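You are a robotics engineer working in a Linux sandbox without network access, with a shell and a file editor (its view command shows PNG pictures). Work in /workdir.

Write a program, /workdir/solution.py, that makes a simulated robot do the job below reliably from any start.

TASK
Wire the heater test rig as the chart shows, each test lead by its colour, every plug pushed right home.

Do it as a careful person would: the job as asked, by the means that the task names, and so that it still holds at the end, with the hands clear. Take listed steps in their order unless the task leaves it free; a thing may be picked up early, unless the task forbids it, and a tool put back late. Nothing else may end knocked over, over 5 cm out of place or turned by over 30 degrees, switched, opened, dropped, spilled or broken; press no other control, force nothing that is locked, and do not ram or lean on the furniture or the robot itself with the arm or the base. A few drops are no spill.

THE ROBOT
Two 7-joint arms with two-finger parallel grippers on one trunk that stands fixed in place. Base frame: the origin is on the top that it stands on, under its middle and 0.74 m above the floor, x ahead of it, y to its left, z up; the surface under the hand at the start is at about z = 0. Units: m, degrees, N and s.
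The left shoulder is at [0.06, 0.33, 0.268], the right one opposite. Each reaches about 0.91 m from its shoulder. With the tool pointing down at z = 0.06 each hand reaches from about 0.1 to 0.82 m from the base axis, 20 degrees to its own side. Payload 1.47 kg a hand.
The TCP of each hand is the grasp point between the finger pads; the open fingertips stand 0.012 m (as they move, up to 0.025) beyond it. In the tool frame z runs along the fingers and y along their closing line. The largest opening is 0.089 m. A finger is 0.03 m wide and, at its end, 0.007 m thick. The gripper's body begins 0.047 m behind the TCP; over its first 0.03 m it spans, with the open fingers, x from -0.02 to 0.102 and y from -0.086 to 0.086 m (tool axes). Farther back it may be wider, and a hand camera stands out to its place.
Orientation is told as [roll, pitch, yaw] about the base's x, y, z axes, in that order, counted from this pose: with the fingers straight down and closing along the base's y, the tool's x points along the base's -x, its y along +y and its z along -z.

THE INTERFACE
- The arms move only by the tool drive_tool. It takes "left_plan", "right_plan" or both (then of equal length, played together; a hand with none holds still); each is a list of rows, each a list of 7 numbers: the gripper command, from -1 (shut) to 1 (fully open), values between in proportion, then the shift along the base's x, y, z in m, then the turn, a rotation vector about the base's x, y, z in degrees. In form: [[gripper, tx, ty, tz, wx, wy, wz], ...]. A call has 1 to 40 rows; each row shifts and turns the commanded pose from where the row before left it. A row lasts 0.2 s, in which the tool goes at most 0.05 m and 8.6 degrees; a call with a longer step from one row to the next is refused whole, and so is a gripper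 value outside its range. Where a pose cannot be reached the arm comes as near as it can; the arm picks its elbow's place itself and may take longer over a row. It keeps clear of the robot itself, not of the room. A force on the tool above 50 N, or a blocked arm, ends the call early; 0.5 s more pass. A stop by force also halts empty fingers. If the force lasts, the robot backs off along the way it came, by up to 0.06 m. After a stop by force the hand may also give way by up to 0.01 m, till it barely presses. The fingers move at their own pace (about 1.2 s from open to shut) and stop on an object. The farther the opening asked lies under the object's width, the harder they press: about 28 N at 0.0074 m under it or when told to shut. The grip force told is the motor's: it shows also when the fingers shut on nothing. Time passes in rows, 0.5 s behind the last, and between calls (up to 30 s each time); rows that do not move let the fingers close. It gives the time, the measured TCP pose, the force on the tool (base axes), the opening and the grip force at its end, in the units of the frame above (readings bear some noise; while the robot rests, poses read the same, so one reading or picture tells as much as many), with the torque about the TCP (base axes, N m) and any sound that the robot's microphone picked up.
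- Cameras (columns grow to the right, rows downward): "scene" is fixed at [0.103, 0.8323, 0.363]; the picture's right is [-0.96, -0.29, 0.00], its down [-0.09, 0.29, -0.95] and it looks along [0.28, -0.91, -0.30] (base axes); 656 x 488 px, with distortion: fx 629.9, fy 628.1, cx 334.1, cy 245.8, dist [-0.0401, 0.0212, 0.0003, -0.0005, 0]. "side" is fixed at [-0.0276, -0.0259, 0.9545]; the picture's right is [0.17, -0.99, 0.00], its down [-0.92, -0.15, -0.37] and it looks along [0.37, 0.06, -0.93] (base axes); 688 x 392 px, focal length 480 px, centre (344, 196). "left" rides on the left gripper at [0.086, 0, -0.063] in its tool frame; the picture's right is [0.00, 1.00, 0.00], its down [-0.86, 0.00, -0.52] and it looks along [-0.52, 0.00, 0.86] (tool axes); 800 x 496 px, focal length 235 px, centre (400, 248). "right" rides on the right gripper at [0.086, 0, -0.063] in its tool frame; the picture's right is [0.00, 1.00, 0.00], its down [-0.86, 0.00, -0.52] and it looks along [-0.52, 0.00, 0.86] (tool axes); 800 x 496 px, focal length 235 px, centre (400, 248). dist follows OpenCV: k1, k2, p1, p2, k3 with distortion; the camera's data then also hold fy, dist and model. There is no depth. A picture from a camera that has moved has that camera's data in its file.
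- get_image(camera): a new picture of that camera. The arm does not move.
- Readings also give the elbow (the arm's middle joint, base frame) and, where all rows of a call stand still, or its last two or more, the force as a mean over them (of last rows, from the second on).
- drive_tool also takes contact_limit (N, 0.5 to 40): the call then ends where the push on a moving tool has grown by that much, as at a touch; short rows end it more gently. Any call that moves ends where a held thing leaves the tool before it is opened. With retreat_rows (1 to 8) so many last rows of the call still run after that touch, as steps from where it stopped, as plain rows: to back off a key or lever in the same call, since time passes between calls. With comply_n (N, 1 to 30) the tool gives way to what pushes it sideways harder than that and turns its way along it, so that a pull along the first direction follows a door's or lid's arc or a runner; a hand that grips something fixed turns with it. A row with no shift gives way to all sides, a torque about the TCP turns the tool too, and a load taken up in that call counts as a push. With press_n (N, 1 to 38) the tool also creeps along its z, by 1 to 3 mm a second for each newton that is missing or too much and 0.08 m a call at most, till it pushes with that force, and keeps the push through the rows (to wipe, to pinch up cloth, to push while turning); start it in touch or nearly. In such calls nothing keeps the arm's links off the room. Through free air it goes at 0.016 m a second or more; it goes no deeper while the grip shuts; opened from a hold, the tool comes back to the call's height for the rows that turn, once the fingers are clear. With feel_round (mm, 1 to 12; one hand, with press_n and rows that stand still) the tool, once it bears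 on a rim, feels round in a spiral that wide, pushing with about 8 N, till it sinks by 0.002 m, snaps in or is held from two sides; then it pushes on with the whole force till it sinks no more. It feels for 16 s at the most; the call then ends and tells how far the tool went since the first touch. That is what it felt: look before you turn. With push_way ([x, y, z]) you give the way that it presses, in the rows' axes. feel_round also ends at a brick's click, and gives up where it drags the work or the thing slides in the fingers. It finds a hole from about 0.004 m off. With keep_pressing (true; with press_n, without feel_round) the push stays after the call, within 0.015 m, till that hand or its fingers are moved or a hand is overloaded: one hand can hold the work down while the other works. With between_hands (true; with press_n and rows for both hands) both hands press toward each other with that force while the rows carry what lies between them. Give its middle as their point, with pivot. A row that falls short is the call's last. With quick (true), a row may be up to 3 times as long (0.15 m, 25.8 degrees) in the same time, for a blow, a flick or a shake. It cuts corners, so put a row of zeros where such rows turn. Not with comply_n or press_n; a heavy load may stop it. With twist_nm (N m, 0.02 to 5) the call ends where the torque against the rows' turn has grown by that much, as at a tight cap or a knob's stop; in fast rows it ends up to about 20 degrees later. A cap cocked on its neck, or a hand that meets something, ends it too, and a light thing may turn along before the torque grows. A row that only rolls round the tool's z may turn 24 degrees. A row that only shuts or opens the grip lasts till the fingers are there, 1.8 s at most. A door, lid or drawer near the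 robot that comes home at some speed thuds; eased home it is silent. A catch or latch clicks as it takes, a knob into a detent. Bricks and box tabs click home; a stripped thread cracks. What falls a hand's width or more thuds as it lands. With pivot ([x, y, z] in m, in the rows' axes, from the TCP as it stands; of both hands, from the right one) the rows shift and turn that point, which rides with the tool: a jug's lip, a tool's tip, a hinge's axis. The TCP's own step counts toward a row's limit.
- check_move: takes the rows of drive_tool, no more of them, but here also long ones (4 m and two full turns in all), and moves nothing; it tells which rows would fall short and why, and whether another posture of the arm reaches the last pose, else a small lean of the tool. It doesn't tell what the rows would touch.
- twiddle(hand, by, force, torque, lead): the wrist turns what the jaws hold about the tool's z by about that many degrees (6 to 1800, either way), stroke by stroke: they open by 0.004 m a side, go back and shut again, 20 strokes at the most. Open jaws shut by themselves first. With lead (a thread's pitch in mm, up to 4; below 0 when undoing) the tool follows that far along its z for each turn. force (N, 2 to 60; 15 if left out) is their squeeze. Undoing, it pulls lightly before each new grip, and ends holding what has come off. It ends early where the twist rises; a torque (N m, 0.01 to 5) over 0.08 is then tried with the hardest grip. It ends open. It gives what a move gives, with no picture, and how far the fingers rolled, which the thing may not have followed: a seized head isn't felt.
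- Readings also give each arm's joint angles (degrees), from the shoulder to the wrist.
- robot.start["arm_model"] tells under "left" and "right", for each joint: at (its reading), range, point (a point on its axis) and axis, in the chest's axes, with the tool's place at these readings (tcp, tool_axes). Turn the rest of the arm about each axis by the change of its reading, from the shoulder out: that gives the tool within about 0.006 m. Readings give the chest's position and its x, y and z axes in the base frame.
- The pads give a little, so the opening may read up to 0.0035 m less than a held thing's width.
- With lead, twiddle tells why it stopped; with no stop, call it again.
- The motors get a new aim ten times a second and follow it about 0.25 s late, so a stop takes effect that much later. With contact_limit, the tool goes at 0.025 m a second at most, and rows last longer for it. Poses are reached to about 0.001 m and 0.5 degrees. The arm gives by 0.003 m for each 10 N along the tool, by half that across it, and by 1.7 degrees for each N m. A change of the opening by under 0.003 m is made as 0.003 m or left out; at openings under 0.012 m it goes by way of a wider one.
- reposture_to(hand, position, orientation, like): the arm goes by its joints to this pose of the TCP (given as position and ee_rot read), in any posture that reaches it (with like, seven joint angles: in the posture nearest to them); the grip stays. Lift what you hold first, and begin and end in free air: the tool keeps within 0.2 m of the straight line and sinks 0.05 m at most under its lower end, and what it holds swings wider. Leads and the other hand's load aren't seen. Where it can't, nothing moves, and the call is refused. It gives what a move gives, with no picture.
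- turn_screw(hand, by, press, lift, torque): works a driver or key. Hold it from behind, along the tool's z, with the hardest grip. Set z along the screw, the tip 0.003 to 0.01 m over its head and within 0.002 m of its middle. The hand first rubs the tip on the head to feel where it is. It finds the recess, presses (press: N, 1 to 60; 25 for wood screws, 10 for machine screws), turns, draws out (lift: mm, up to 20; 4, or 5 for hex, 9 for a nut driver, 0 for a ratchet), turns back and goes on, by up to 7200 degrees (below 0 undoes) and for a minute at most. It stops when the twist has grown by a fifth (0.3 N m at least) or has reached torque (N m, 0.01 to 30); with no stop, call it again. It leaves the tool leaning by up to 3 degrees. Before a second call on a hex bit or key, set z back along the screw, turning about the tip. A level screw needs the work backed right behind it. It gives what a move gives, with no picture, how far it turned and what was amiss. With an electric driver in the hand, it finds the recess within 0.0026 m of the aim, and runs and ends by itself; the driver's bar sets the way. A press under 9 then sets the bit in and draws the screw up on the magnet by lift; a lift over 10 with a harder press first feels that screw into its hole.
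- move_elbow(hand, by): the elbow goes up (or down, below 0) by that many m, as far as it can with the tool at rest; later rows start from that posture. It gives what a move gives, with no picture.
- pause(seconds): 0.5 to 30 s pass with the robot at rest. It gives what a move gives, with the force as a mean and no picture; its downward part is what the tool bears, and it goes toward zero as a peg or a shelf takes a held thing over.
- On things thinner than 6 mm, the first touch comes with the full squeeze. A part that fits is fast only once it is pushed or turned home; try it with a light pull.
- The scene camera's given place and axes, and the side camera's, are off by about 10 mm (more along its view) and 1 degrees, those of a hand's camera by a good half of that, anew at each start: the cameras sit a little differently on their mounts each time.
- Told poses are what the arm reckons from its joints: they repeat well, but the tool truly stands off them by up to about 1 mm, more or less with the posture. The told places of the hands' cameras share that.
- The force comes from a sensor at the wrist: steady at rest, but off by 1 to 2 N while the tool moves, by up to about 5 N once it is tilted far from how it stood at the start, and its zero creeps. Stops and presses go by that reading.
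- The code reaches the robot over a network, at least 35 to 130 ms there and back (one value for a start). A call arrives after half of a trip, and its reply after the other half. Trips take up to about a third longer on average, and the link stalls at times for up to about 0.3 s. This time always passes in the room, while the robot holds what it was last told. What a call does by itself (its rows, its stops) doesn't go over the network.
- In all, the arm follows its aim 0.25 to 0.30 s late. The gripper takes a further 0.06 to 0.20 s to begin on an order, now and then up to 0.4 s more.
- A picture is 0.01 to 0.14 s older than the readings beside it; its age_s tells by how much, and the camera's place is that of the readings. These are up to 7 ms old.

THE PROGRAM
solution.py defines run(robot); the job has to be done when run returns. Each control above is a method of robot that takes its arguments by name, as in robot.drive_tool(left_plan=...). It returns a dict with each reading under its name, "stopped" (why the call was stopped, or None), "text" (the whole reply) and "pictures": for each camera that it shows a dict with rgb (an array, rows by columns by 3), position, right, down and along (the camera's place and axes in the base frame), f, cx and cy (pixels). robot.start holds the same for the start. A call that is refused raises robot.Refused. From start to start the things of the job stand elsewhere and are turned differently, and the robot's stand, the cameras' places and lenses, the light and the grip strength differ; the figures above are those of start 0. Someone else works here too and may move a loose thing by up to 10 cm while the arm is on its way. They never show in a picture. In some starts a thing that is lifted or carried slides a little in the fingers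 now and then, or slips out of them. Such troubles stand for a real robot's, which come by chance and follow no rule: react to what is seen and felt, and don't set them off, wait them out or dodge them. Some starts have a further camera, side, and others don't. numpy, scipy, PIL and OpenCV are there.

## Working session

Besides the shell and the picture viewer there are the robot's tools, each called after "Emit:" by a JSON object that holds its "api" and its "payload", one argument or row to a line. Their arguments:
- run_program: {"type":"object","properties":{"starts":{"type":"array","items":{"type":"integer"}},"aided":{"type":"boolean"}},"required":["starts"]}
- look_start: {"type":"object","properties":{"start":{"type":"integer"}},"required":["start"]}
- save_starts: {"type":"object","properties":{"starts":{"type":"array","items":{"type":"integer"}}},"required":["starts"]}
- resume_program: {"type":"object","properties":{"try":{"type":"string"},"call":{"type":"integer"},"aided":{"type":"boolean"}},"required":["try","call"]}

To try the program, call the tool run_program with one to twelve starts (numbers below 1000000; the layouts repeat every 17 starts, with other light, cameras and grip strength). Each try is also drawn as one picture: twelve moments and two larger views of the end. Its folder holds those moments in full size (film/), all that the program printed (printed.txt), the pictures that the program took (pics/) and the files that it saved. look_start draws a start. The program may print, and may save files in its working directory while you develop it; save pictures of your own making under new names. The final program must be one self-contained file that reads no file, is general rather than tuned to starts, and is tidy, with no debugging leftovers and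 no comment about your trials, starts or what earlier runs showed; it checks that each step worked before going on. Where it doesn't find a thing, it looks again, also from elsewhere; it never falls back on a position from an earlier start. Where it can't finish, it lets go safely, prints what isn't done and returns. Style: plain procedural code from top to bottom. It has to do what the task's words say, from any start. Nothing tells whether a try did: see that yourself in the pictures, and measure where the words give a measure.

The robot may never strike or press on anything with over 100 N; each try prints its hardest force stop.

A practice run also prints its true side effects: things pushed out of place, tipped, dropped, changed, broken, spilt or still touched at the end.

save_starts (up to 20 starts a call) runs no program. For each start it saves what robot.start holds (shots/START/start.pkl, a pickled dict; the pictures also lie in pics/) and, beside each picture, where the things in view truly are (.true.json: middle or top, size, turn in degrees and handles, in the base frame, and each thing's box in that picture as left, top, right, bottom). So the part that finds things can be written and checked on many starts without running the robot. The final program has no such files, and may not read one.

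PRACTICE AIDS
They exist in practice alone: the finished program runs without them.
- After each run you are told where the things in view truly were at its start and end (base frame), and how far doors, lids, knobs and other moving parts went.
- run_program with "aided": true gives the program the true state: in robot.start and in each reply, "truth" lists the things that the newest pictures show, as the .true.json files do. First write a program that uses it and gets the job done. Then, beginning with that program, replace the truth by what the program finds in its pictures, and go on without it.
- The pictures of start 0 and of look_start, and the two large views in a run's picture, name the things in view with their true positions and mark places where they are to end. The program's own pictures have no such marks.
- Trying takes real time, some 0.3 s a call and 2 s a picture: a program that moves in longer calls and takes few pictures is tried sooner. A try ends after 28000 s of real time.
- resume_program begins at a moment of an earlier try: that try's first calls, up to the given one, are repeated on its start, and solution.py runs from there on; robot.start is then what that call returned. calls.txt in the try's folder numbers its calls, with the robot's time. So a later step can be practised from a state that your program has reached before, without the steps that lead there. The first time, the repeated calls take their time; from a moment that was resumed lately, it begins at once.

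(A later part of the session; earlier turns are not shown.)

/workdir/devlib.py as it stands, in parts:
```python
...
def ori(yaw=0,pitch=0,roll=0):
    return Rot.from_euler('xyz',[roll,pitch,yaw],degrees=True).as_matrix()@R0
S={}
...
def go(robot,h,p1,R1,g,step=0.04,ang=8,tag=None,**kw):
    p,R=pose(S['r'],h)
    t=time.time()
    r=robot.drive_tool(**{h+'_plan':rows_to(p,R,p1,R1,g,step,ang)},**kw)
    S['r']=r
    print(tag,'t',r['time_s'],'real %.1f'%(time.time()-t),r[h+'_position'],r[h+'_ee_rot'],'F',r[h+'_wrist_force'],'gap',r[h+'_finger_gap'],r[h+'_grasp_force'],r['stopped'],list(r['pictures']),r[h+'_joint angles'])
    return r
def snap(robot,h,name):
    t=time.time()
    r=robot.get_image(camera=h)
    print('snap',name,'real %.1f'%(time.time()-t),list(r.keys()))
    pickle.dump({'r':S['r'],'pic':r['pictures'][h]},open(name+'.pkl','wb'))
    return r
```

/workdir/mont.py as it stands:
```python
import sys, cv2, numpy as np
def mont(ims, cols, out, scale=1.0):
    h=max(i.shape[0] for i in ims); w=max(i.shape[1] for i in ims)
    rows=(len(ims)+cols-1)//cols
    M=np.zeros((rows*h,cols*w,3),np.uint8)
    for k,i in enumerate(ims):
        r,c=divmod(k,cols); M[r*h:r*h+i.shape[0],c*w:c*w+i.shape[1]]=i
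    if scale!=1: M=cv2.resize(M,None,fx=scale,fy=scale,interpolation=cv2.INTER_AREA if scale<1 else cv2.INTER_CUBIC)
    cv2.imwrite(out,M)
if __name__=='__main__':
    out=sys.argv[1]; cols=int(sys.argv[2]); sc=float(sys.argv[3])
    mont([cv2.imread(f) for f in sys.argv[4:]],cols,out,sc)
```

Emit:
{"api": "run_program", "payload": {
  "starts": [0],
  "aided": true
}}

```text
start 0: the program ran to its end; ended at 21 s after 20 calls; force stops 0; side effects: none; picture: runs/003_start0/film.png
truly, at the start (base frame, m): white test lead middle [0.363, 0.032, 0.003]; white banana plug middle [0.395, 0.219, 0.006], turned 13.0 degrees; white banana plug middle [0.329, -0.154, 0.006], turned 112.0 degrees; brown test lead middle [0.318, 0.034, 0.003]; brown banana plug middle [0.344, 0.221, 0.006], turned 145.0 degrees; brown banana plug middle [0.295, -0.154, 0.006], turned 10.0 degrees; blue test lead middle [0.328, -0.048, 0.003]; blue banana plug middle [0.353, 0.139, 0.006], turned 41.0 degrees; blue banana plug middle [0.302, -0.236, 0.006], turned 131.0 degrees; yellow test lead middle [0.287, 0.14, 0.003]; yellow banana plug middle [0.323, 0.325, 0.006], turned 147.0 degrees; yellow banana plug middle [0.253, -0.046, 0.006], turned 15.0 degrees; red test lead middle [0.178, 0.103, 0.003]; red banana plug middle [0.215, 0.289, 0.006], turned 12.0 degrees; red banana plug middle [0.139, -0.082, 0.006], turned 137.0 degrees; wiring chart middle [0.608, -0.022, 0.133], turned -96.0 degrees
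truly, at the end (base frame, m): white test lead middle [0.363, 0.032, 0.003]; white banana plug middle [0.395, 0.219, 0.006], turned 13.0 degrees; white banana plug middle [0.329, -0.154, 0.006], turned 112.0 degrees; brown test lead middle [0.318, 0.034, 0.003]; brown banana plug middle [0.344, 0.221, 0.006], turned 145.0 degrees; brown banana plug middle [0.295, -0.154, 0.006], turned 10.0 degrees; blue test lead middle [0.328, -0.048, 0.003]; blue banana plug middle [0.353, 0.139, 0.006], turned 41.0 degrees; blue banana plug middle [0.302, -0.236, 0.006], turned 131.0 degrees; yellow test lead middle [0.287, 0.14, 0.003]; yellow banana plug middle [0.323, 0.325, 0.006], turned 147.0 degrees; yellow banana plug middle [0.253, -0.046, 0.006], turned 15.0 degrees; red test lead middle [0.178, 0.103, 0.003]; red banana plug middle [0.215, 0.289, 0.006], turned 12.0 degrees; red banana plug middle [0.139, -0.082, 0.006], turned 137.0 degrees; new diaphragm middle [0.297, 0.392, 0.01], turned -98.0 degrees
'corners': [[0.334, -0.127, 0.006], [0.334, -0.127, 0.006], [0.391, 0.192, 0.006], [0.391, 0.192, 0.006]], 'top_z': 0.006}, {'name': 'white banana plug', 'centre': [0.395, 0.219, 0.006], 'size': [0.012, 0.012, 0.054], 'yaw': 13.0, 'tilt': 90, 'foot_top_z': [0.0, 0.012]}, {'name': 'white banana plug', 'centre': [0.329, -0.154, 0.006], 'size': [0.012, 0.012, 0.054], 'yaw': 112.0, 'tilt': 90, 'foot_top_z': [0.0, 0.012]}, {'name': 'brown test lead', 'centre': [0.318, 0.034, 0.003], 'corners': [[0.34, 0.194, 0.006], [0.298, -0.127, 0.006], [0.298, -0.127, 0.006], [0.34, 0.194, 0.006]], 'top_z': 0.006}, {'name': 'brown banana plug', 'centre': [0.344, 0.221, 0.006], 'size': [0.012, 0.012, 0.054], 'yaw': 145.0, 'tilt': 90, 'foot_top_z': [0.0, 0.012]}, {'name': 'brown banana plug',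 'centre': [0.295, -0.154, 0.006], 'size': [0.012, 0.012, 0.054], 'yaw': 10.0, 'tilt': 90, 'foot_top_z': [0.0, 0.012]}, {'name': 'blue test lead', 'centre': [0.328, -0.048, 0.003], 'corners': [[0.349, 0.112, 0.006], [0.306, -0.209, 0.006], [0.306, -0.209, 0.006], [0.349, 0.112, 0.006]], 'top_z': 0.006}, {'name': 'blue banana plug', 'centre': [0.353, 0.139, 0.006], 'size': [0.012, 0.012, 0.054], 'yaw': 41.0, 'tilt': 90, 'foot_top_z': [0.0, 0.012]}, {'name': 'blue banana plug', 'centre': [0.302, -0.236, 0.006], 'size': [0.012, 0.012, 0.054], 'yaw': 131.0, 'tilt': 90, 'foot_top_z': [0.0, 0.012]}, {'name': 'yellow test lead', 'centre': [0.287, 0.14, 0.003], 'corners': [[0.258, -0.02, 0.006], [0.258, -0.02, 0.006], [0.318, 0.299, 0.006], [0.318, 0.299, 0.006]], 'top_z': 0.006}, {'name': 'yellow banana plug', 'centre': [0.323, 0.325, 0.006], 'size': [0.012, 0.012, 0.054], 'yaw': 147.0, 'tilt': 90, 'foot_top_z': [0.0, 0.012]}, {'name': 'yellow banana plug', 'centre': [0.253, -0.046, 0.006], 'size': [0.012, 0.012, 0.054], 'yaw': 15.0, 'tilt': 90, 'foot_top_z': [0.0, 0.012]}, {'name': 'red test lead', 'centre': [0.178, 0.103, 0.003], 'corners': [[0.145, -0.055, 0.006], [0.145, -0.055, 0.006], [0.209, 0.262, 0.006], [0.209, 0.262, 0.006]], 'top_z': 0.006}, {'name': 'red banana plug', 'centre': [0.215, 0.289, 0.006], 'size': [0.012, 0.012, 0.054], 'yaw': 12.0, 'tilt': 90, 'foot_top_z': [0.0, 0.012]}, {'name': 'red banana plug', 'centre': [0.139, -0.082, 0.006], 'size': [0.012, 0.012, 0.054], 'yaw': 137.0, 'tilt': 90, 'foot_top_z': [0.0, 0.012]}, {'name': 'new diaphragm', 'centre': [0.297, 0.392, 0.01], 'size': [0.04, 0.04, 0.02], 'yaw': -98.0, 'tilt': 0, 'foot_top_z': [0.0, 0.02]}], 'pictures': {}}
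```

```bash
cd /workdir; ls runs/003_start0 runs/003_start0/pics; cut -c1-420 runs/003_start0/printed.txt; cat runs/003_start0/calls.txt | cut -c1-200
```

```text
runs/003_start0:
a.pkl
b.pkl
c.pkl
calls.txt
d.pkl
e.pkl
f.pkl
film
film.png
g.pkl
pics
printed.txt
solution.py

runs/003_start0/pics:
000_left.json
000_left.png
000_right.json
000_right.png
000_scene.json
000_scene.png
000_side.json
000_side.png
002_left.json
002_left.png
004_left.json
004_left.png
007_left.json
007_left.png
009_left.json
009_left.png
011_left.json
011_left.png
014_left.json
014_left.png
017_left.json
017_left.png
['Refused', 'start']
a t 2.6 real 3.3 [0.3005, 0.1197, 0.1208] [0.1, -20.0, -6.1] F [0.0, -0.1, -0.8] gap 0.0888 0.0 None [] [87.9, -38.2, -44.9, 164.5, -61.0, 45.6, -94.4]
time_s: 2.6
left_position: [0.3005, 0.1197, 0.1208]
left_ee_rot: [0.1, -20.0, -6.1]
left_wrist_force: [0.0, -0.1, -0.8]
left_moment: [0.02, -0.05, 0.01]
left_finger_gap: 0.0888
left_grasp_force: 0.0
left_joint angles: [87.9, -38.2, -44.9, 164.5, -61.0, 45.6, -94.4]
left_elbow: [0.0917, 0.4829, 0.5207]
right_position: [0.4416, -0.1382, 0.2945]
right_ee_rot: [0.1, 0.0, -0.1]
right_wrist_force: [0.0, 0.1, -0.1]
right_moment: [-0.02, 0.01, 0.0]
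right_finger_gap: 0.0888
right_grasp_force: 0.1
right_joint angles: [73.3, -13.9, -42.0, 116.6, -9.6, 74.0, -145.1]
right_elbow: [0.0839, -0.3711, 0.562]
left joints allow a turn about the tool's z of: [90.0, -350.0]
chest position: [0.0, -0.0002, 0.268]
chest axes: [[1.0, 0.0, 0.0], [0.0, 1.0, 0.0], [0.0, 0.0, 1.0]]
dict_keys(['stopped', 'text', 'time_s', 'left_position', 'left_ee_rot', 'left_wrist_force', 'left_moment', 'left_finger_gap', 'left_grasp_force', 'left_joint angles', 'left_elbow', 'right_position', 'right_ee_rot', 'right_wrist_force', 'right_moment', 'right_finger_gap', 'right_grasp_force', 'right_joint angles', 'right_elbow', "left joints allow a turn about the tool's z of", 'chest position', 'chest axes', 'truth',
snap a real 0.6 ['stopped', 'text', 'taken', 'truth', 'pictures']
taken
b t 4.7 real 2.4 [0.359, 0.0803, 0.0584] [-0.2, -0.2, -6.0] F [0.0, -0.1, 0.1] gap 0.0888 0.0 None [] [141.1, -15.8, -103.7, 144.5, -27.6, 34.6, -125.9]
snap b real 0.6 ['stopped', 'text', 'taken', 'truth', 'pictures']
c t 6.1 real 2.1 [0.3608, -0.0203, 0.0606] [0.0, -25.0, -5.9] F [0.0, 0.2, -0.8] gap 0.0888 0.0 None [] [173.1, -20.7, -119.9, 137.6, -74.8, 35.9, -72.3]
snap c real 0.7 ['stopped', 'text', 'taken', 'truth', 'pictures']
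d t 7.5 real 1.8 [0.2994, 0.0007, 0.1498] [0.1, 0.1, -6.0] F [0.0, 0.3, -0.1] gap 0.0888 0.1 None [] [136.0, -29.2, -77.6, 135.0, -34.5, 57.2, -105.5]
snap d real 0.5 ['stopped', 'text', 'taken', 'truth', 'pictures']
e t 10.7 real 4.4 [0.2152, 0.2889, 0.0694] [0.1, 0.0, 78.2] F [0.1, -0.1, 0.1] gap 0.0448 0.1 None [] [62.2, -115.5, -76.3, 181.1, -75.6, 115.4, -38.4]
snap e real 0.6 ['stopped', 'text', 'taken', 'truth', 'pictures']
f t 12.1 real 1.6 [0.2164, 0.2881, 0.0666] [0.2, -0.1, 78.2] F [0.1, -0.2, -0.1] gap 0.0268 0.1 None [] [62.1, -114.9, -77.6, 181.1, -77.0, 114.9, -38.5]
snap f real 0.7 ['stopped', 'text', 'taken', 'truth', 'pictures']
g t 14.1 real 2.4 [0.2143, 0.2009, 0.0988] [0.0, 0.0, 77.7] F [0.0, -0.2, 0.1] gap 0.0 22.4 None [] [97.5, -92.1, -64.4, 171.9, -64.9, 95.6, -12.1]
time_s: 14.9
left_position: [0.2144, 0.201, 0.0989]
left_ee_rot: [0.0, 0.0, 77.7]
left_wrist_force: [0.0, -0.2, -0.1]
left_mean force: [-0.09, -0.14, -0.04]
left_moment: [0.03, -0.01, -0.01]
left_finger_gap: 0.0
left_grasp_force: 22.9
left_joint angles: [97.6, -92.1, -64.4, 171.9, -64.9, 95.6, -12.1]
left_elbow: [0.146, 0.615, 0.2799]
right_position: [0.4416, -0.1383, 0.2944]
right_ee_rot: [0.1, 0.0, -0.1]
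right_wrist_force: [0.1, -0.1, 0.0]
right_mean force: [0.1, 0.08, 0.03]
right_moment: [0.01, 0.01, 0.0]
right_finger_gap: 0.0888
right_grasp_force: 0.1
right_joint angles: [73.3, -13.9, -42.0, 116.6, -9.6, 73.9, -145.1]
right_elbow: [0.0839, -0.3711, 0.562]
left joints allow a turn about the tool's z of: [170.0, -260.0]
chest position: [0.0, -0.0002, 0.268]
chest axes: [[1.0, 0.0, 0.0], [0.0, 1.0, 0.0], [0.0, 0.0, 1.0]]
snap g real 0.6 ['stopped', 'text', 'taken', 'truth', 'pictures']
h t 16.7 real 2.4 [0.2151, 0.1988, 0.0411] [-0.1, 0.3, 78.3] F [0.0, 0.1, -0.2] gap 0.0 22.9 None [] [94.4, -89.0, -82.8, 175.0, -82.7, 89.3, -12.2]
h t 17.7 real 1.4 [0.2602, 0.25, 0.04] [0.3, 0.1, 78.0] F [0.2, 0.0, 0.0] gap 0.0 22.6 None [] [80.9, -90.0, -83.9, 172.0, -83.7, 90.9, -29.1]
i t 20.2 real 3.7 [0.2609, 0.2502, 0.0248] [0.2, -0.1, 78.0] F [0.0, 0.2, 0.2] gap 0.0 22.5 stopped in row 10 (left hand): the force on the tool changed by as much as was asked; the commanded pose now lies on the row's line, as far along as the tool got [] [80.8, -88.4, -88.5, 172.2, -88.2, 88.8, -29.0]
time_s: 20.2
left_position: [0.2609, 0.2502, 0.0248]
left_ee_rot: [0.2, -0.1, 78.0]
left_wrist_force: [0.0, 0.2, 0.2]
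left_moment: [0.0, 0.0, -0.01]
left_finger_gap: 0.0
left_grasp_force: 22.5
left_joint angles: [80.8, -88.4, -88.5, 172.2, -88.2, 88.8, -29.0]
left_elbow: [0.065, 0.6269, 0.2782]
right_position: [0.4416, -0.1383, 0.2944]
right_ee_rot: [0.1, 0.0, -0.1]
right_wrist_force: [0.1, 0.1, -0.5]
right_moment: [-0.01, 0.01, 0.0]
right_finger_gap: 0.0888
right_grasp_force: 0.1
right_joint angles: [73.2, -13.9, -41.9, 116.6, -9.6, 73.9, -145.1]
right_elbow: [0.0839, -0.3711, 0.562]
left joints allow a turn about the tool's z of: [140.0, -200.0]
chest position: [0.0, -0.0002, 0.268]
chest axes: [[1.0, 0.0, 0.0], [0.0, 1.0, 0.0], [0.0, 0.0, 1.0]]
stopped in row 10 (left hand): the force on the tool changed by as much as was asked; the commanded pose now lies on the row's line, as far along as the tool got
j t 21.2 real 1.5 [0.2595, 0.2495, 0.1] [-0.2, 0.0, 78.0] F [0.1, -0.1, -0.1] gap 0.0 22.4 None [] [83.7, -91.8, -66.0, 169.3, -66.9, 96.0, -28.1]
{'stopped': None, 'text': 'left hand would fall short: row 1 (row 1: the arm would meet the other arm; short by 0.045 m and 15.0 degrees; another posture of the arm reaches the last pose)', 'left hand would fall short': 'row 1 (row 1: the arm would meet the other arm; short by 0.045 m and 15.0 degrees; another posture of the arm reaches the last pose)', 'truth': [{'name': 'white test lead', 'centre': [0.363, 0.032, 0
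1 2.6 s drive_tool
2 2.6 s get_image
3 4.7 s drive_tool
4 4.7 s get_image
5 6.1 s drive_tool
6 6.1 s get_image
7 7.5 s drive_tool
8 7.6 s get_image
9 10.7 s drive_tool
10 10.8 s get_image
11 12.1 s drive_tool
12 12.2 s get_image
13 14.1 s drive_tool
14 14.9 s drive_tool
15 14.9 s get_image
16 16.7 s drive_tool
17 17.7 s drive_tool
18 20.2 s drive_tool
19 21.2 s drive_tool
20 21.2 s check_move
```

```bash
cd /workdir; python3 - <<'E'
import cv2,numpy as np
from mont import mont
mont([cv2.imread(f'runs/003_start0/pics/{n}_left.png')[::-1,::-1] for n in ['002','004','007','009','011','014']],2,'v/a.png',1.2)
E
```

```text
(no output)
```

View /workdir/v/a.png

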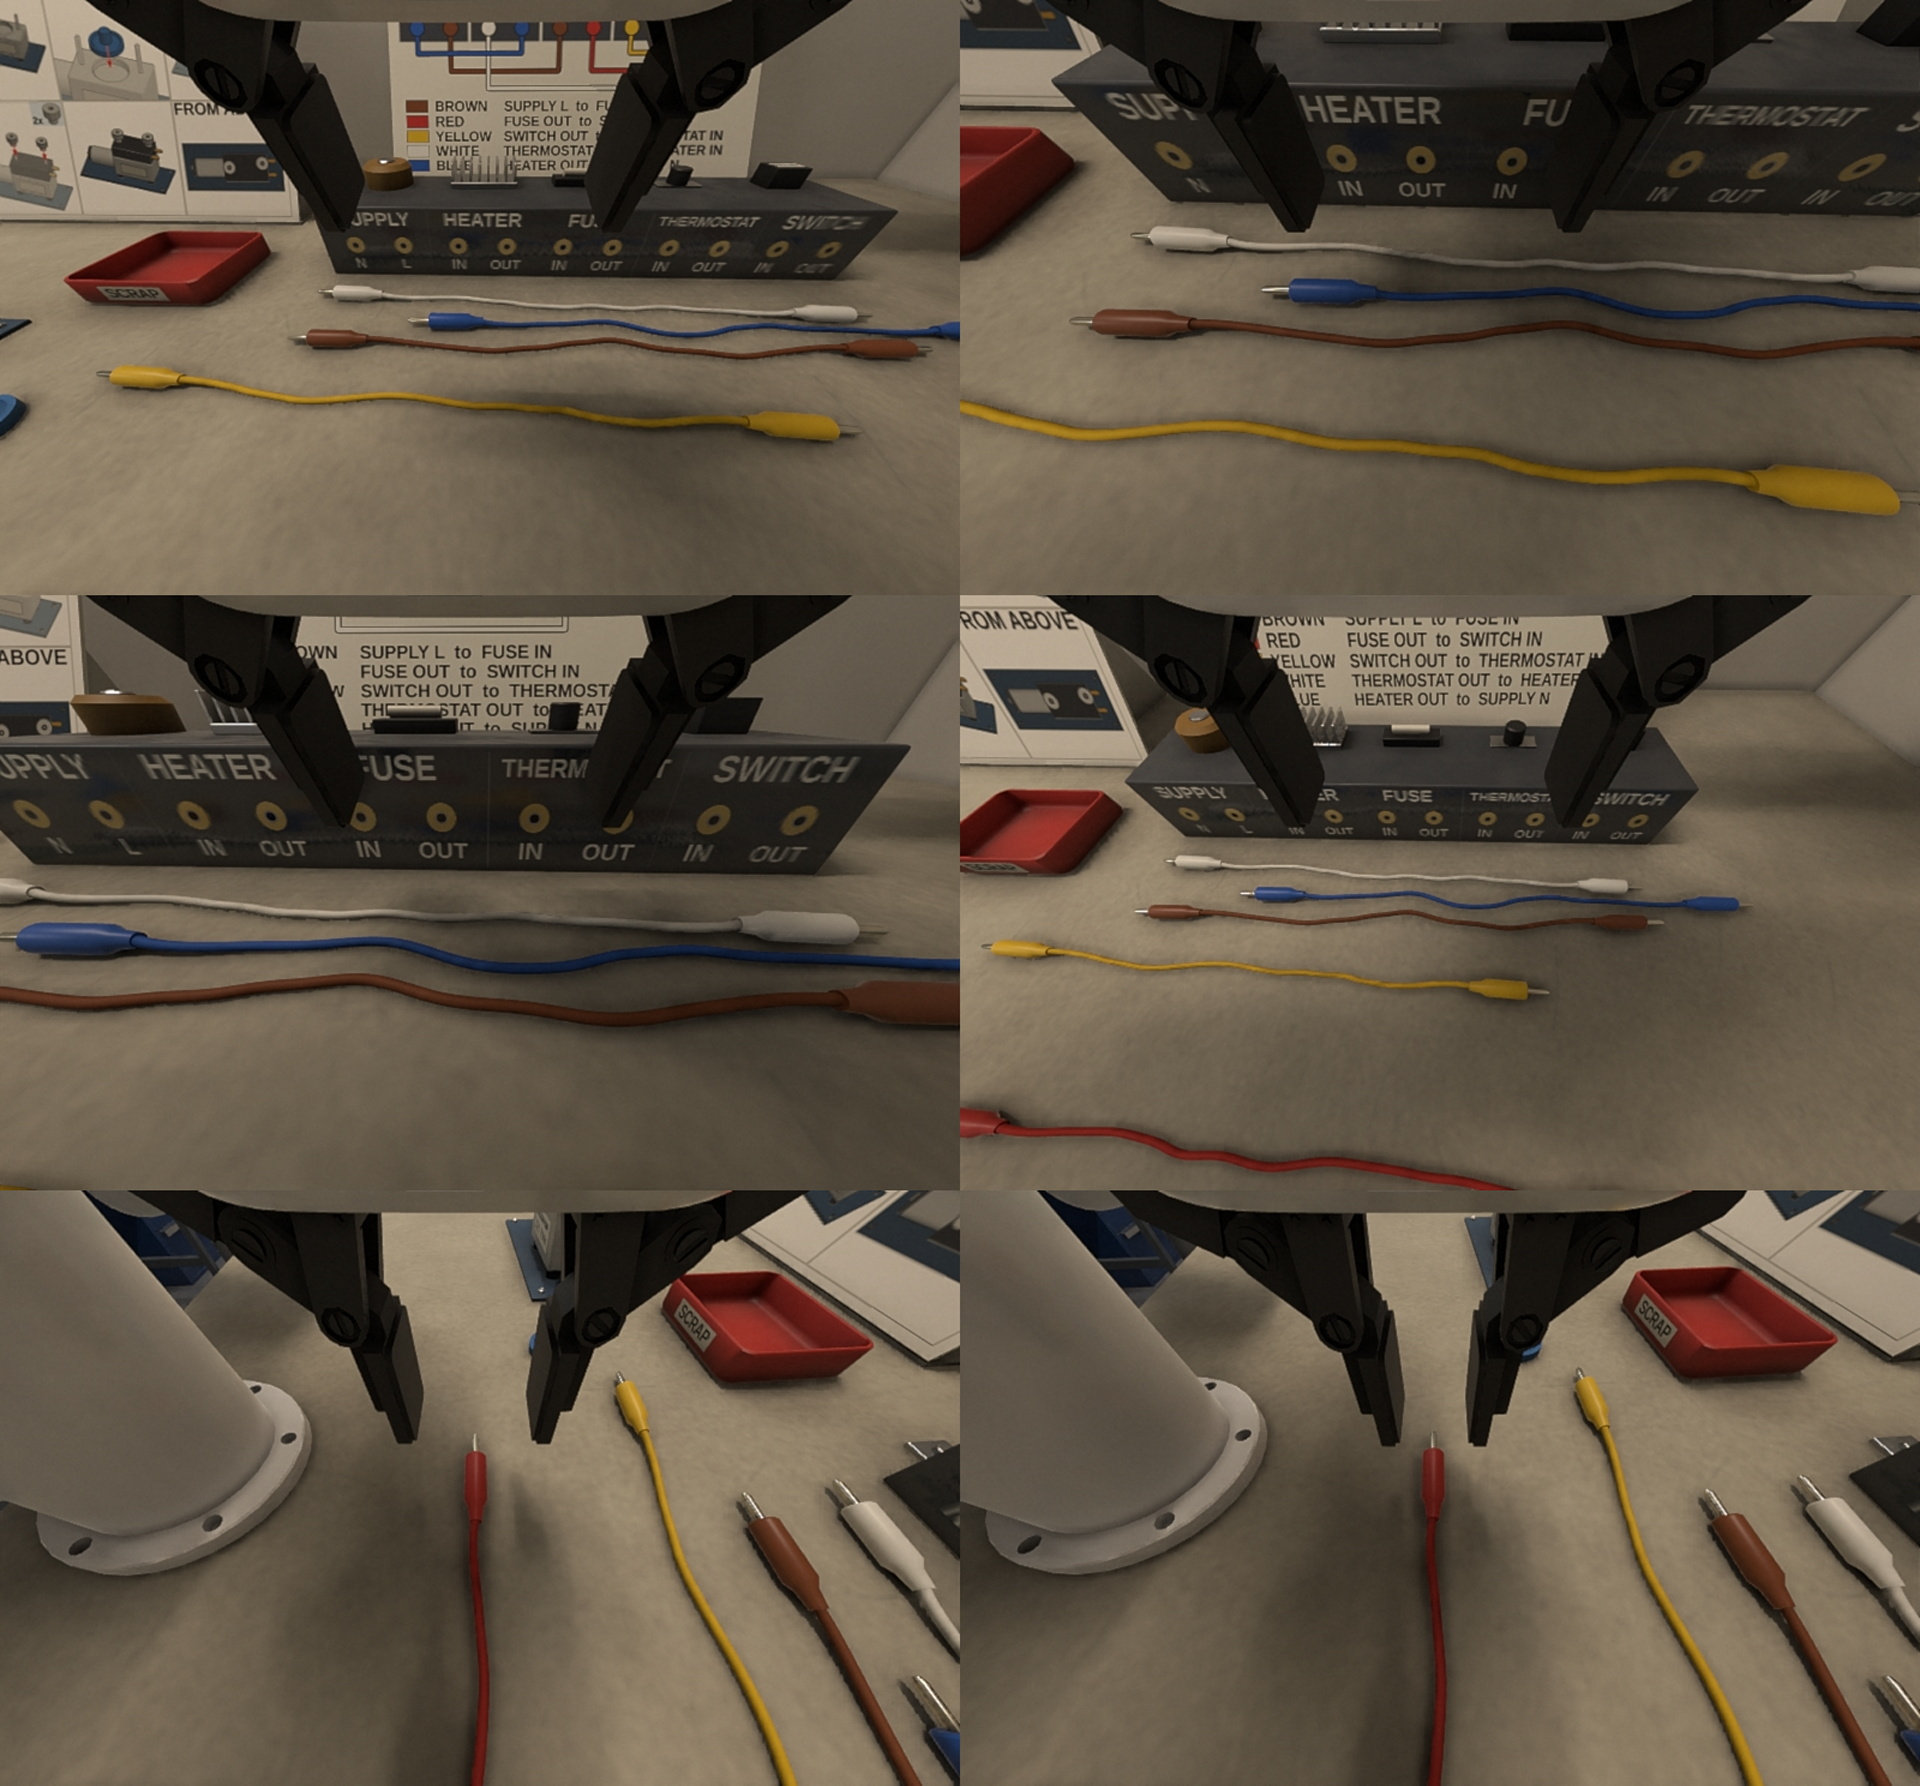

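View /workdir/runs/003_start0/film.png

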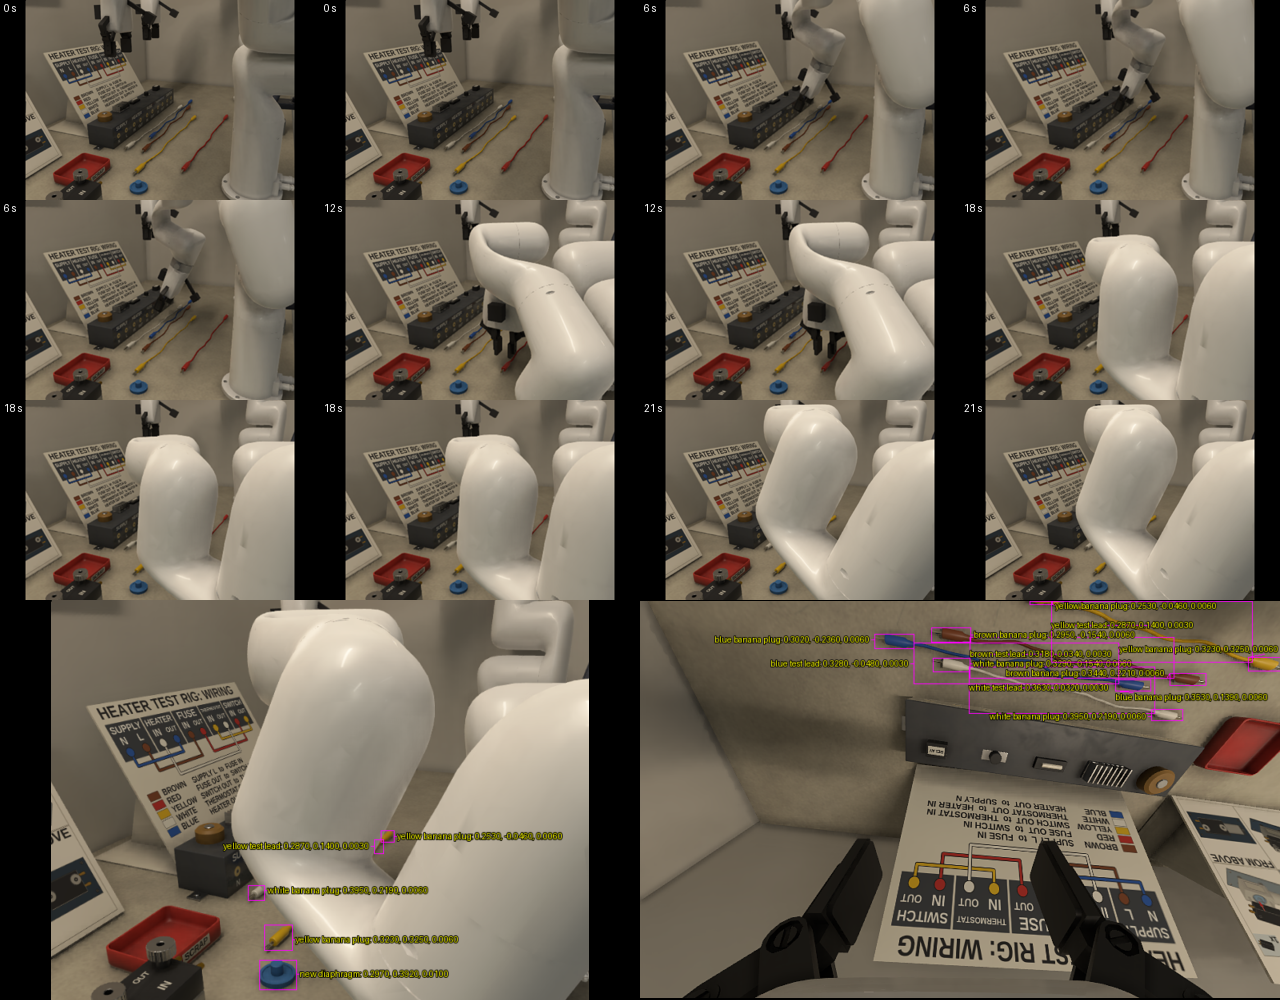

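```bash
cd /workdir; cat > ba0.py <<'E'
import pickle, numpy as np, cv2
from scipy.optimize import least_squares
from scipy.spatial.transform import Rotation as Rot
def load(n): return pickle.load(open(f'runs/003_start0/{n}.pkl','rb'))
for n in 'abcd':
    d=load(n); im=d['pic']['rgb'].astype(np.float32)
    y=(im[...,0]+im[...,1])/2-im[...,2]
    m=(y>25)&(im[...,1]>0.7*im[...,0])
    k,l,st,c=cv2.connectedComponentsWithStats(m.astype(np.uint8))
    print(n,[(np.round(c[i],1).tolist(),st[i,4]) for i in range(1,k) if 40<st[i,4]<900 and 0.5<st[i,2]/st[i,3]<2 and 270<c[i][1]<390])
im=load('c')['pic']['rgb']
print(im[300:325:1,355].tolist())
cv2.imwrite('v/a.png',cv2.resize(im[::-1,::-1,::-1][120:330,250:800],None,fx=3.4,fy=3.4,interpolation=cv2.INTER_CUBIC))
E
python3 ba0.py
```

```text
a [([108.3, 287.6], np.int32(114)), ([151.3, 287.8], np.int32(133)), ([200.0, 288.2], np.int32(131)), ([241.9, 288.9], np.int32(129)), ([289.1, 289.1], np.int32(128)), ([330.5, 289.8], np.int32(124)), ([377.0, 290.1], np.int32(130)), ([417.5, 290.5], np.int32(119)), ([463.2, 291.1], np.int32(130)), ([502.9, 291.4], np.int32(127))]
b [([47.7, 356.3], np.int32(321)), ([126.4, 357.7], np.int32(307)), ([194.7, 359.1], np.int32(276)), ([339.9, 361.1], np.int32(286)), ([415.4, 362.6], np.int32(326)), ([481.5, 363.6], np.int32(326)), ([621.4, 366.2], np.int32(323))]
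c [([132.9, 308.2], np.int32(350)), ([204.8, 308.6], np.int32(366)), ([280.9, 303.9], np.int32(103)), ([353.9, 310.1], np.int32(336)), ([431.7, 310.8], np.int32(350)), ([496.0, 309.8], np.int32(268)), ([573.5, 312.0], np.int32(332)), ([637.9, 312.2], np.int32(355)), ([710.2, 312.9], np.int32(334)), ([772.7, 313.2], np.int32(335))]
d [([234.3, 307.4], np.int32(105)), ([273.4, 308.1], np.int32(83)), ([320.1, 308.5], np.int32(107)), ([359.7, 309.3], np.int32(107)), ([404.7, 309.9], np.int32(110)), ([443.7, 310.6], np.int32(109)), ([488.0, 311.2], np.int32(113)), ([570.5, 312.6], np.int32(104)), ([608.5, 313.1], np.int32(112)), ([604.6, 386.6], np.int32(639))]
[[72, 57, 32], [71, 57, 31], [72, 58, 33], [72, 57, 36], [67, 56, 39], [59, 53, 43], [24, 20, 17], [11, 6, 5], [13, 8, 7], [13, 8, 6], [13, 7, 5], [11, 5, 1], [21, 15, 9], [49, 41, 30], [62, 52, 33], [69, 55, 30], [70, 55, 27], [71, 56, 27], [72, 57, 27], [72, 57, 28], [74, 59, 32], [72, 59, 36], [41, 31, 14], [33, 25, 14], [34, 27, 17]]
```

View /workdir/v/a.png

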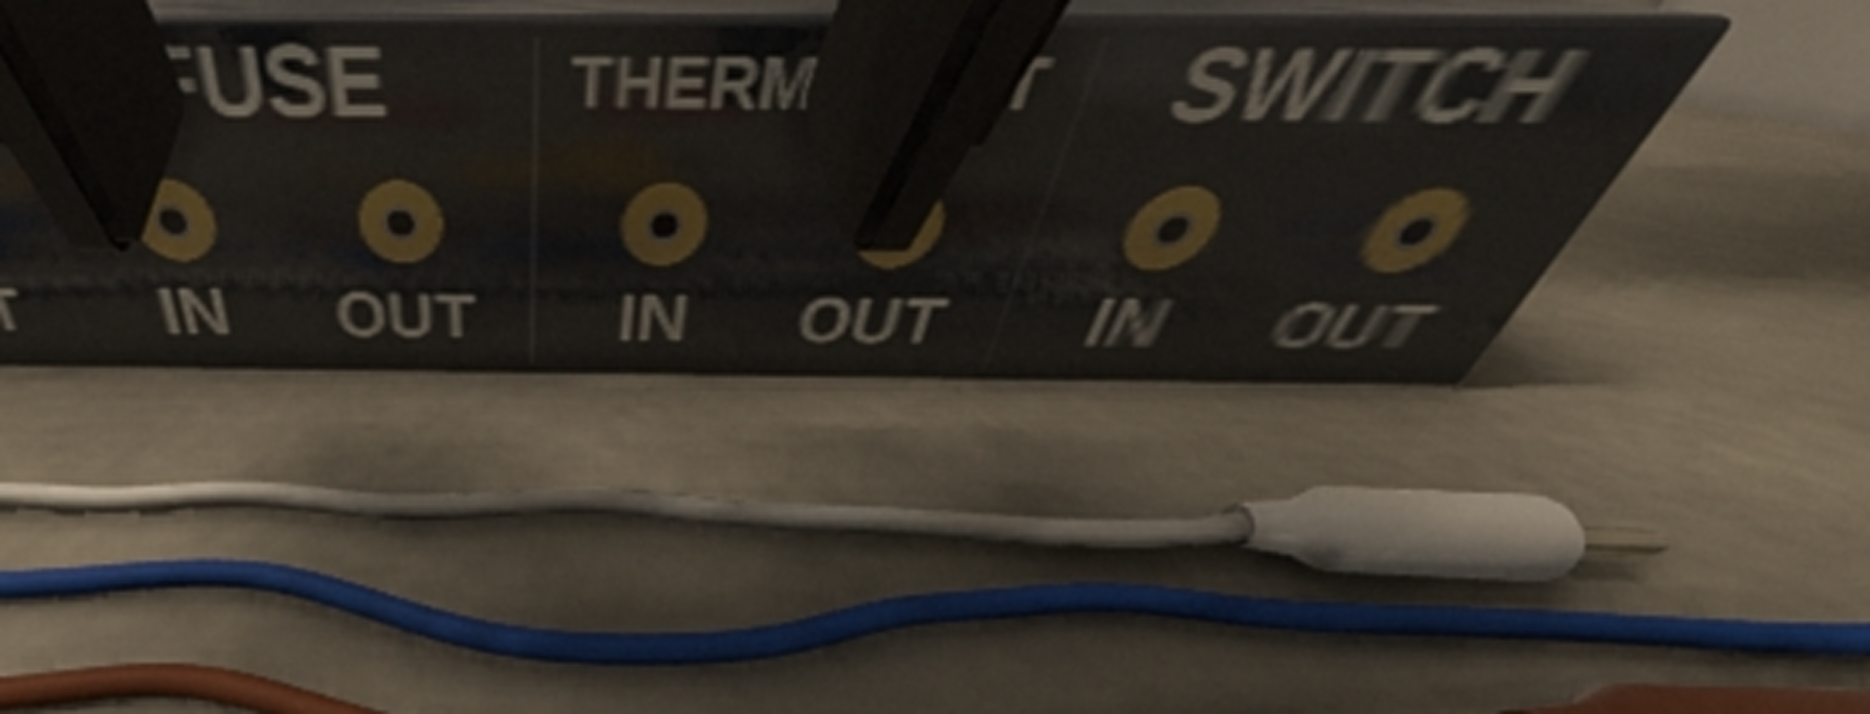

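```bash
cd /workdir; cat > ba0.py <<'E'
import pickle, numpy as np, cv2
from scipy.optimize import least_squares
from scipy.spatial.transform import Rotation as Rot
np.set_printoptions(precision=4,suppress=True,linewidth=200)
def load(n): return pickle.load(open(f'runs/003_start0/{n}.pkl','rb'))
obs={'a':{9:[108.3, 287.6],8:[151.3, 287.8],7:[200.0, 288.2],6:[241.9, 288.9],5:[289.1, 289.1],4:[330.5, 289.8],3:[377.0, 290.1],2:[417.5, 290.5],1:[463.2, 291.1],0:[502.9, 291.4]},
'b':{8:[47.7, 356.3],7:[126.4, 357.7],6:[194.7, 359.1],4:[339.9, 361.1],3:[415.4, 362.6],2:[481.5, 363.6],0:[621.4, 366.2]},
'c':{9:[132.9, 308.2],8:[204.8, 308.6],6:[353.9, 310.1],5:[431.7, 310.8],3:[573.5, 312.0],2:[637.9, 312.2],1:[710.2, 312.9],0:[772.7, 313.2]},
'd':{9:[234.3, 307.4],7:[320.1, 308.5],6:[359.7, 309.3],5:[404.7, 309.9],4:[443.7, 310.6],3:[488.0, 311.2],1:[570.5, 312.6],0:[608.5, 313.1]}}
P={n:load(n)['pic'] for n in obs}
def res(x,show=False):
    out=[]
    for n,o in obs.items():
        p=P[n]; R=np.array([p['right'],p['down'],p['along']]).T
        c=p['position']+R@x[:3]; R=R@Rot.from_rotvec(x[3:6]).as_matrix()
        for i,uv in o.items():
            s=(i//2-2)*x[10]+(i%2-.5)*x[11]
            X=np.array([x[6]+s*np.sin(x[8]),x[7]-s*np.cos(x[8]),x[9]])
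            q=R.T@(X-c); out+=list(q[:2]/q[2]*235+[399.5,247.5]-np.array(uv))
    return np.r_[out,x[:3]/0.006*0.3,x[3:6]/0.01*0.3]
r=least_squares(res,[0,0,0,0,0,0,0.42,0,-0.1,0.03,0.07,0.033],x_scale=0.01)
print(r.x,np.degrees(r.x[[3,4,5,8]]),np.std(r.fun)); print(r.fun.round(1))
print(np.sqrt(np.diag(np.linalg.inv(r.jac.T@r.jac)))*0.3)
x=r.x
# top view of the bench at the plug's height
for n in 'e':
    p=load(n)['pic']; R=np.array([p['right'],p['down'],p['along']]).T
    c=p['position']+R@x[:3]; R=R@Rot.from_rotvec(x[3:6]).as_matrix()
    X,Y=np.meshgrid(np.arange(0.19,0.42,0.00015),np.arange(0.35,0.18,-0.00015))
    q=(np.stack([X,Y,X*0+0.006],-1)-c)@R
    m=cv2.remap(p['rgb'],(q[...,0]/q[...,2]*235+399.5).astype('f4'),(q[...,1]/q[...,2]*235+247.5).astype('f4'),cv2.INTER_CUBIC)
    m=m[...,::-1].copy()
    for t in [(0.215,0.289),(0.323,0.325),(0.344,0.221),(0.395,0.219)]:
        cv2.circle(m,(int((t[0]-0.19)/0.00015),int((0.35-t[1])/0.00015)),4,(0,255,0),-1)
    cv2.imwrite('v/a.png',m)
E
python3 ba0.py
```

```text
[-0.0002 -0.0016  0.0001 -0.0083  0.0017  0.0029  0.4033  0.0167 -0.1366  0.0332  0.0898  0.042 ] [-0.4735  0.0967  0.1659 -7.8258] 0.18888804595226602
[ 0.4 -0.1  0.3  0.1  0.   0.2  0.2 -0.1  0.4  0.2  0.2 -0.1  0.2  0.   0.1  0.   0.1 -0.1  0.  -0.1 -0.1 -0.  -0.1 -0.1  0.1 -0.3 -0.5  0.2  0.1  0.   0.1  0.2 -0.2 -0.  -0.1  0.1 -0.1  0.3  0.4
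 -0.1  0.2 -0.2  0.1 -0.3  0.2  0.   0.2 -0.1 -0.   0.1 -0.5 -0.2 -0.4  0.1 -0.2 -0.1 -0.3  0.  -0.1 -0.  -0.1  0.1 -0.3 -0.  -0.3  0.1 -0.  -0.1  0.  -0.2  0.1  0.1]
[0.0059 0.0003 0.0002 0.001  0.0005 0.0005 0.0006 0.0059 0.0008 0.0003 0.0001 0.0001]
```

View /workdir/v/a.png

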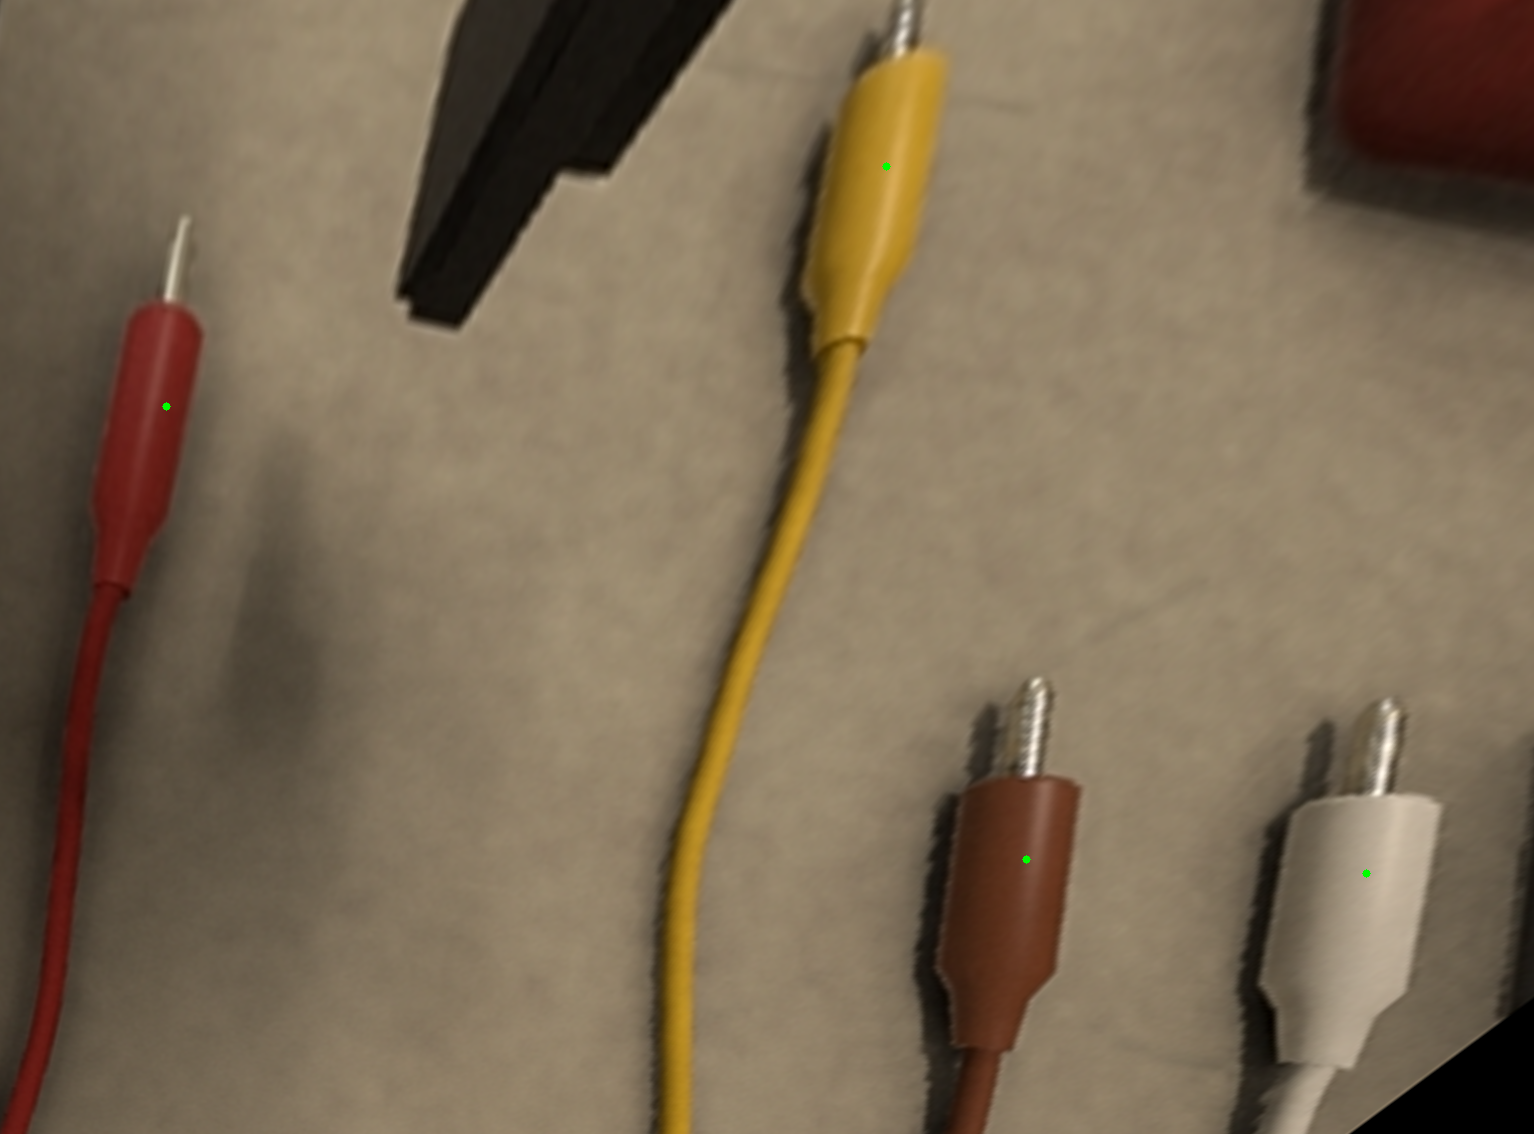

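```bash
cd /workdir; sed -i "s/,list(r\['pictures'\]),r\[h+'_joint angles'\])/,r[h+'_moment'],[ (k,r[k]) for k in r if 'sound' in k or 'heard' in k])/; s/print('snap',name,'real %.1f'%(time.time()-t),list(r.keys()))/print('snap',name,[t['centre'] for t in r.get('truth',[]) if 'yellow banana' in t['name']])/" devlib.py
cat devlib.py > solution.py; cat >> solution.py <<'E'
def run(robot):
    S['r']=robot.start
    h='left'
    hd=78; u=np.array([np.cos(np.radians(hd)),np.sin(np.radians(hd)),0])
    c=np.array([0.323,0.325,0])-0.006*u
    go(robot,h,c+[0,0,0.07],ori(hd),-0.35,tag='above'); snap(robot,h,'a')
    go(robot,h,c+[0,0,0.035],ori(hd),-0.35,tag='low')
    go(robot,h,c+[0,0,0.0255],ori(hd),-0.35,step=0.003,tag='down',contact_limit=5); snap(robot,h,'b')
    go(robot,h,c+[0,0,0.0255],ori(hd),-1,tag='shut'); snap(robot,h,'c')
    go(robot,h,c+[0,0,0.10],ori(hd),-1,tag='lift'); snap(robot,h,'d')
    yaw=-0.1366; n=np.array([np.cos(yaw),np.sin(yaw),0]); t=np.array([np.sin(yaw),-np.cos(yaw),0])
    s=np.array([0.4033,0.0167,0.0332+0.0195])+t*(0.09-0.021)
    Y=np.degrees(yaw)
    go(robot,h,s-0.08*n+[0,0,0.05],ori(Y),-1,step=0.03,tag='carry'); snap(robot,h,'e'); snap(robot,'side','e2')
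    go(robot,h,s-0.045*n,ori(Y),-1,step=0.02,tag='front'); 
    go(robot,h,s-0.040*n,ori(Y),-1,step=0.02,tag='front'); snap(robot,h,'f')
    r=go(robot,h,s-0.02*n,ori(Y),-1,step=0.002,tag='touch',contact_limit=3); snap(robot,h,'g')
    p=np.array(r[h+'_position']); print('depth',(p-s)@n,(p-s)@t,(p-s)[2])
    r=robot.drive_tool(left_plan=[[-1,0,0,0,0,0,0]]*3,press_n=20,feel_round=3,push_way=list(map(float,n))); S['r']=r
    print(r['text'])
    p=np.array(r[h+'_position']); print('depth',(p-s)@n,(p-s)@t,(p-s)[2])
    snap(robot,h,'h')
    for k in range(8):
        r=robot.drive_tool(left_plan=[[-1,*map(float,0.0015*n),0,0,0]]+[[-1,0,0,0,0,0,0]]*2); S['r']=r
        p=np.array(r[h+'_position']); print('depth',(p-s)@n,(p-s)@t,(p-s)[2],r['left_mean force'],r['left_moment'],r['left_finger_gap'],r['stopped'])
        if abs(r['left_mean force'][0])>36: break
    snap(robot,h,'i')
    go(robot,h,p,ori(Y),-0.4,tag='open'); snap(robot,h,'j')
    go(robot,h,p+[0,0,0.04],ori(Y),-0.4,tag='up'); snap(robot,h,'k')
    go(robot,h,p+[-0.1,0,0.2],ori(Y),-0.4,tag='up'); snap(robot,h,'l'); snap(robot,'side','l2')
E
```

```text
(no output)
```

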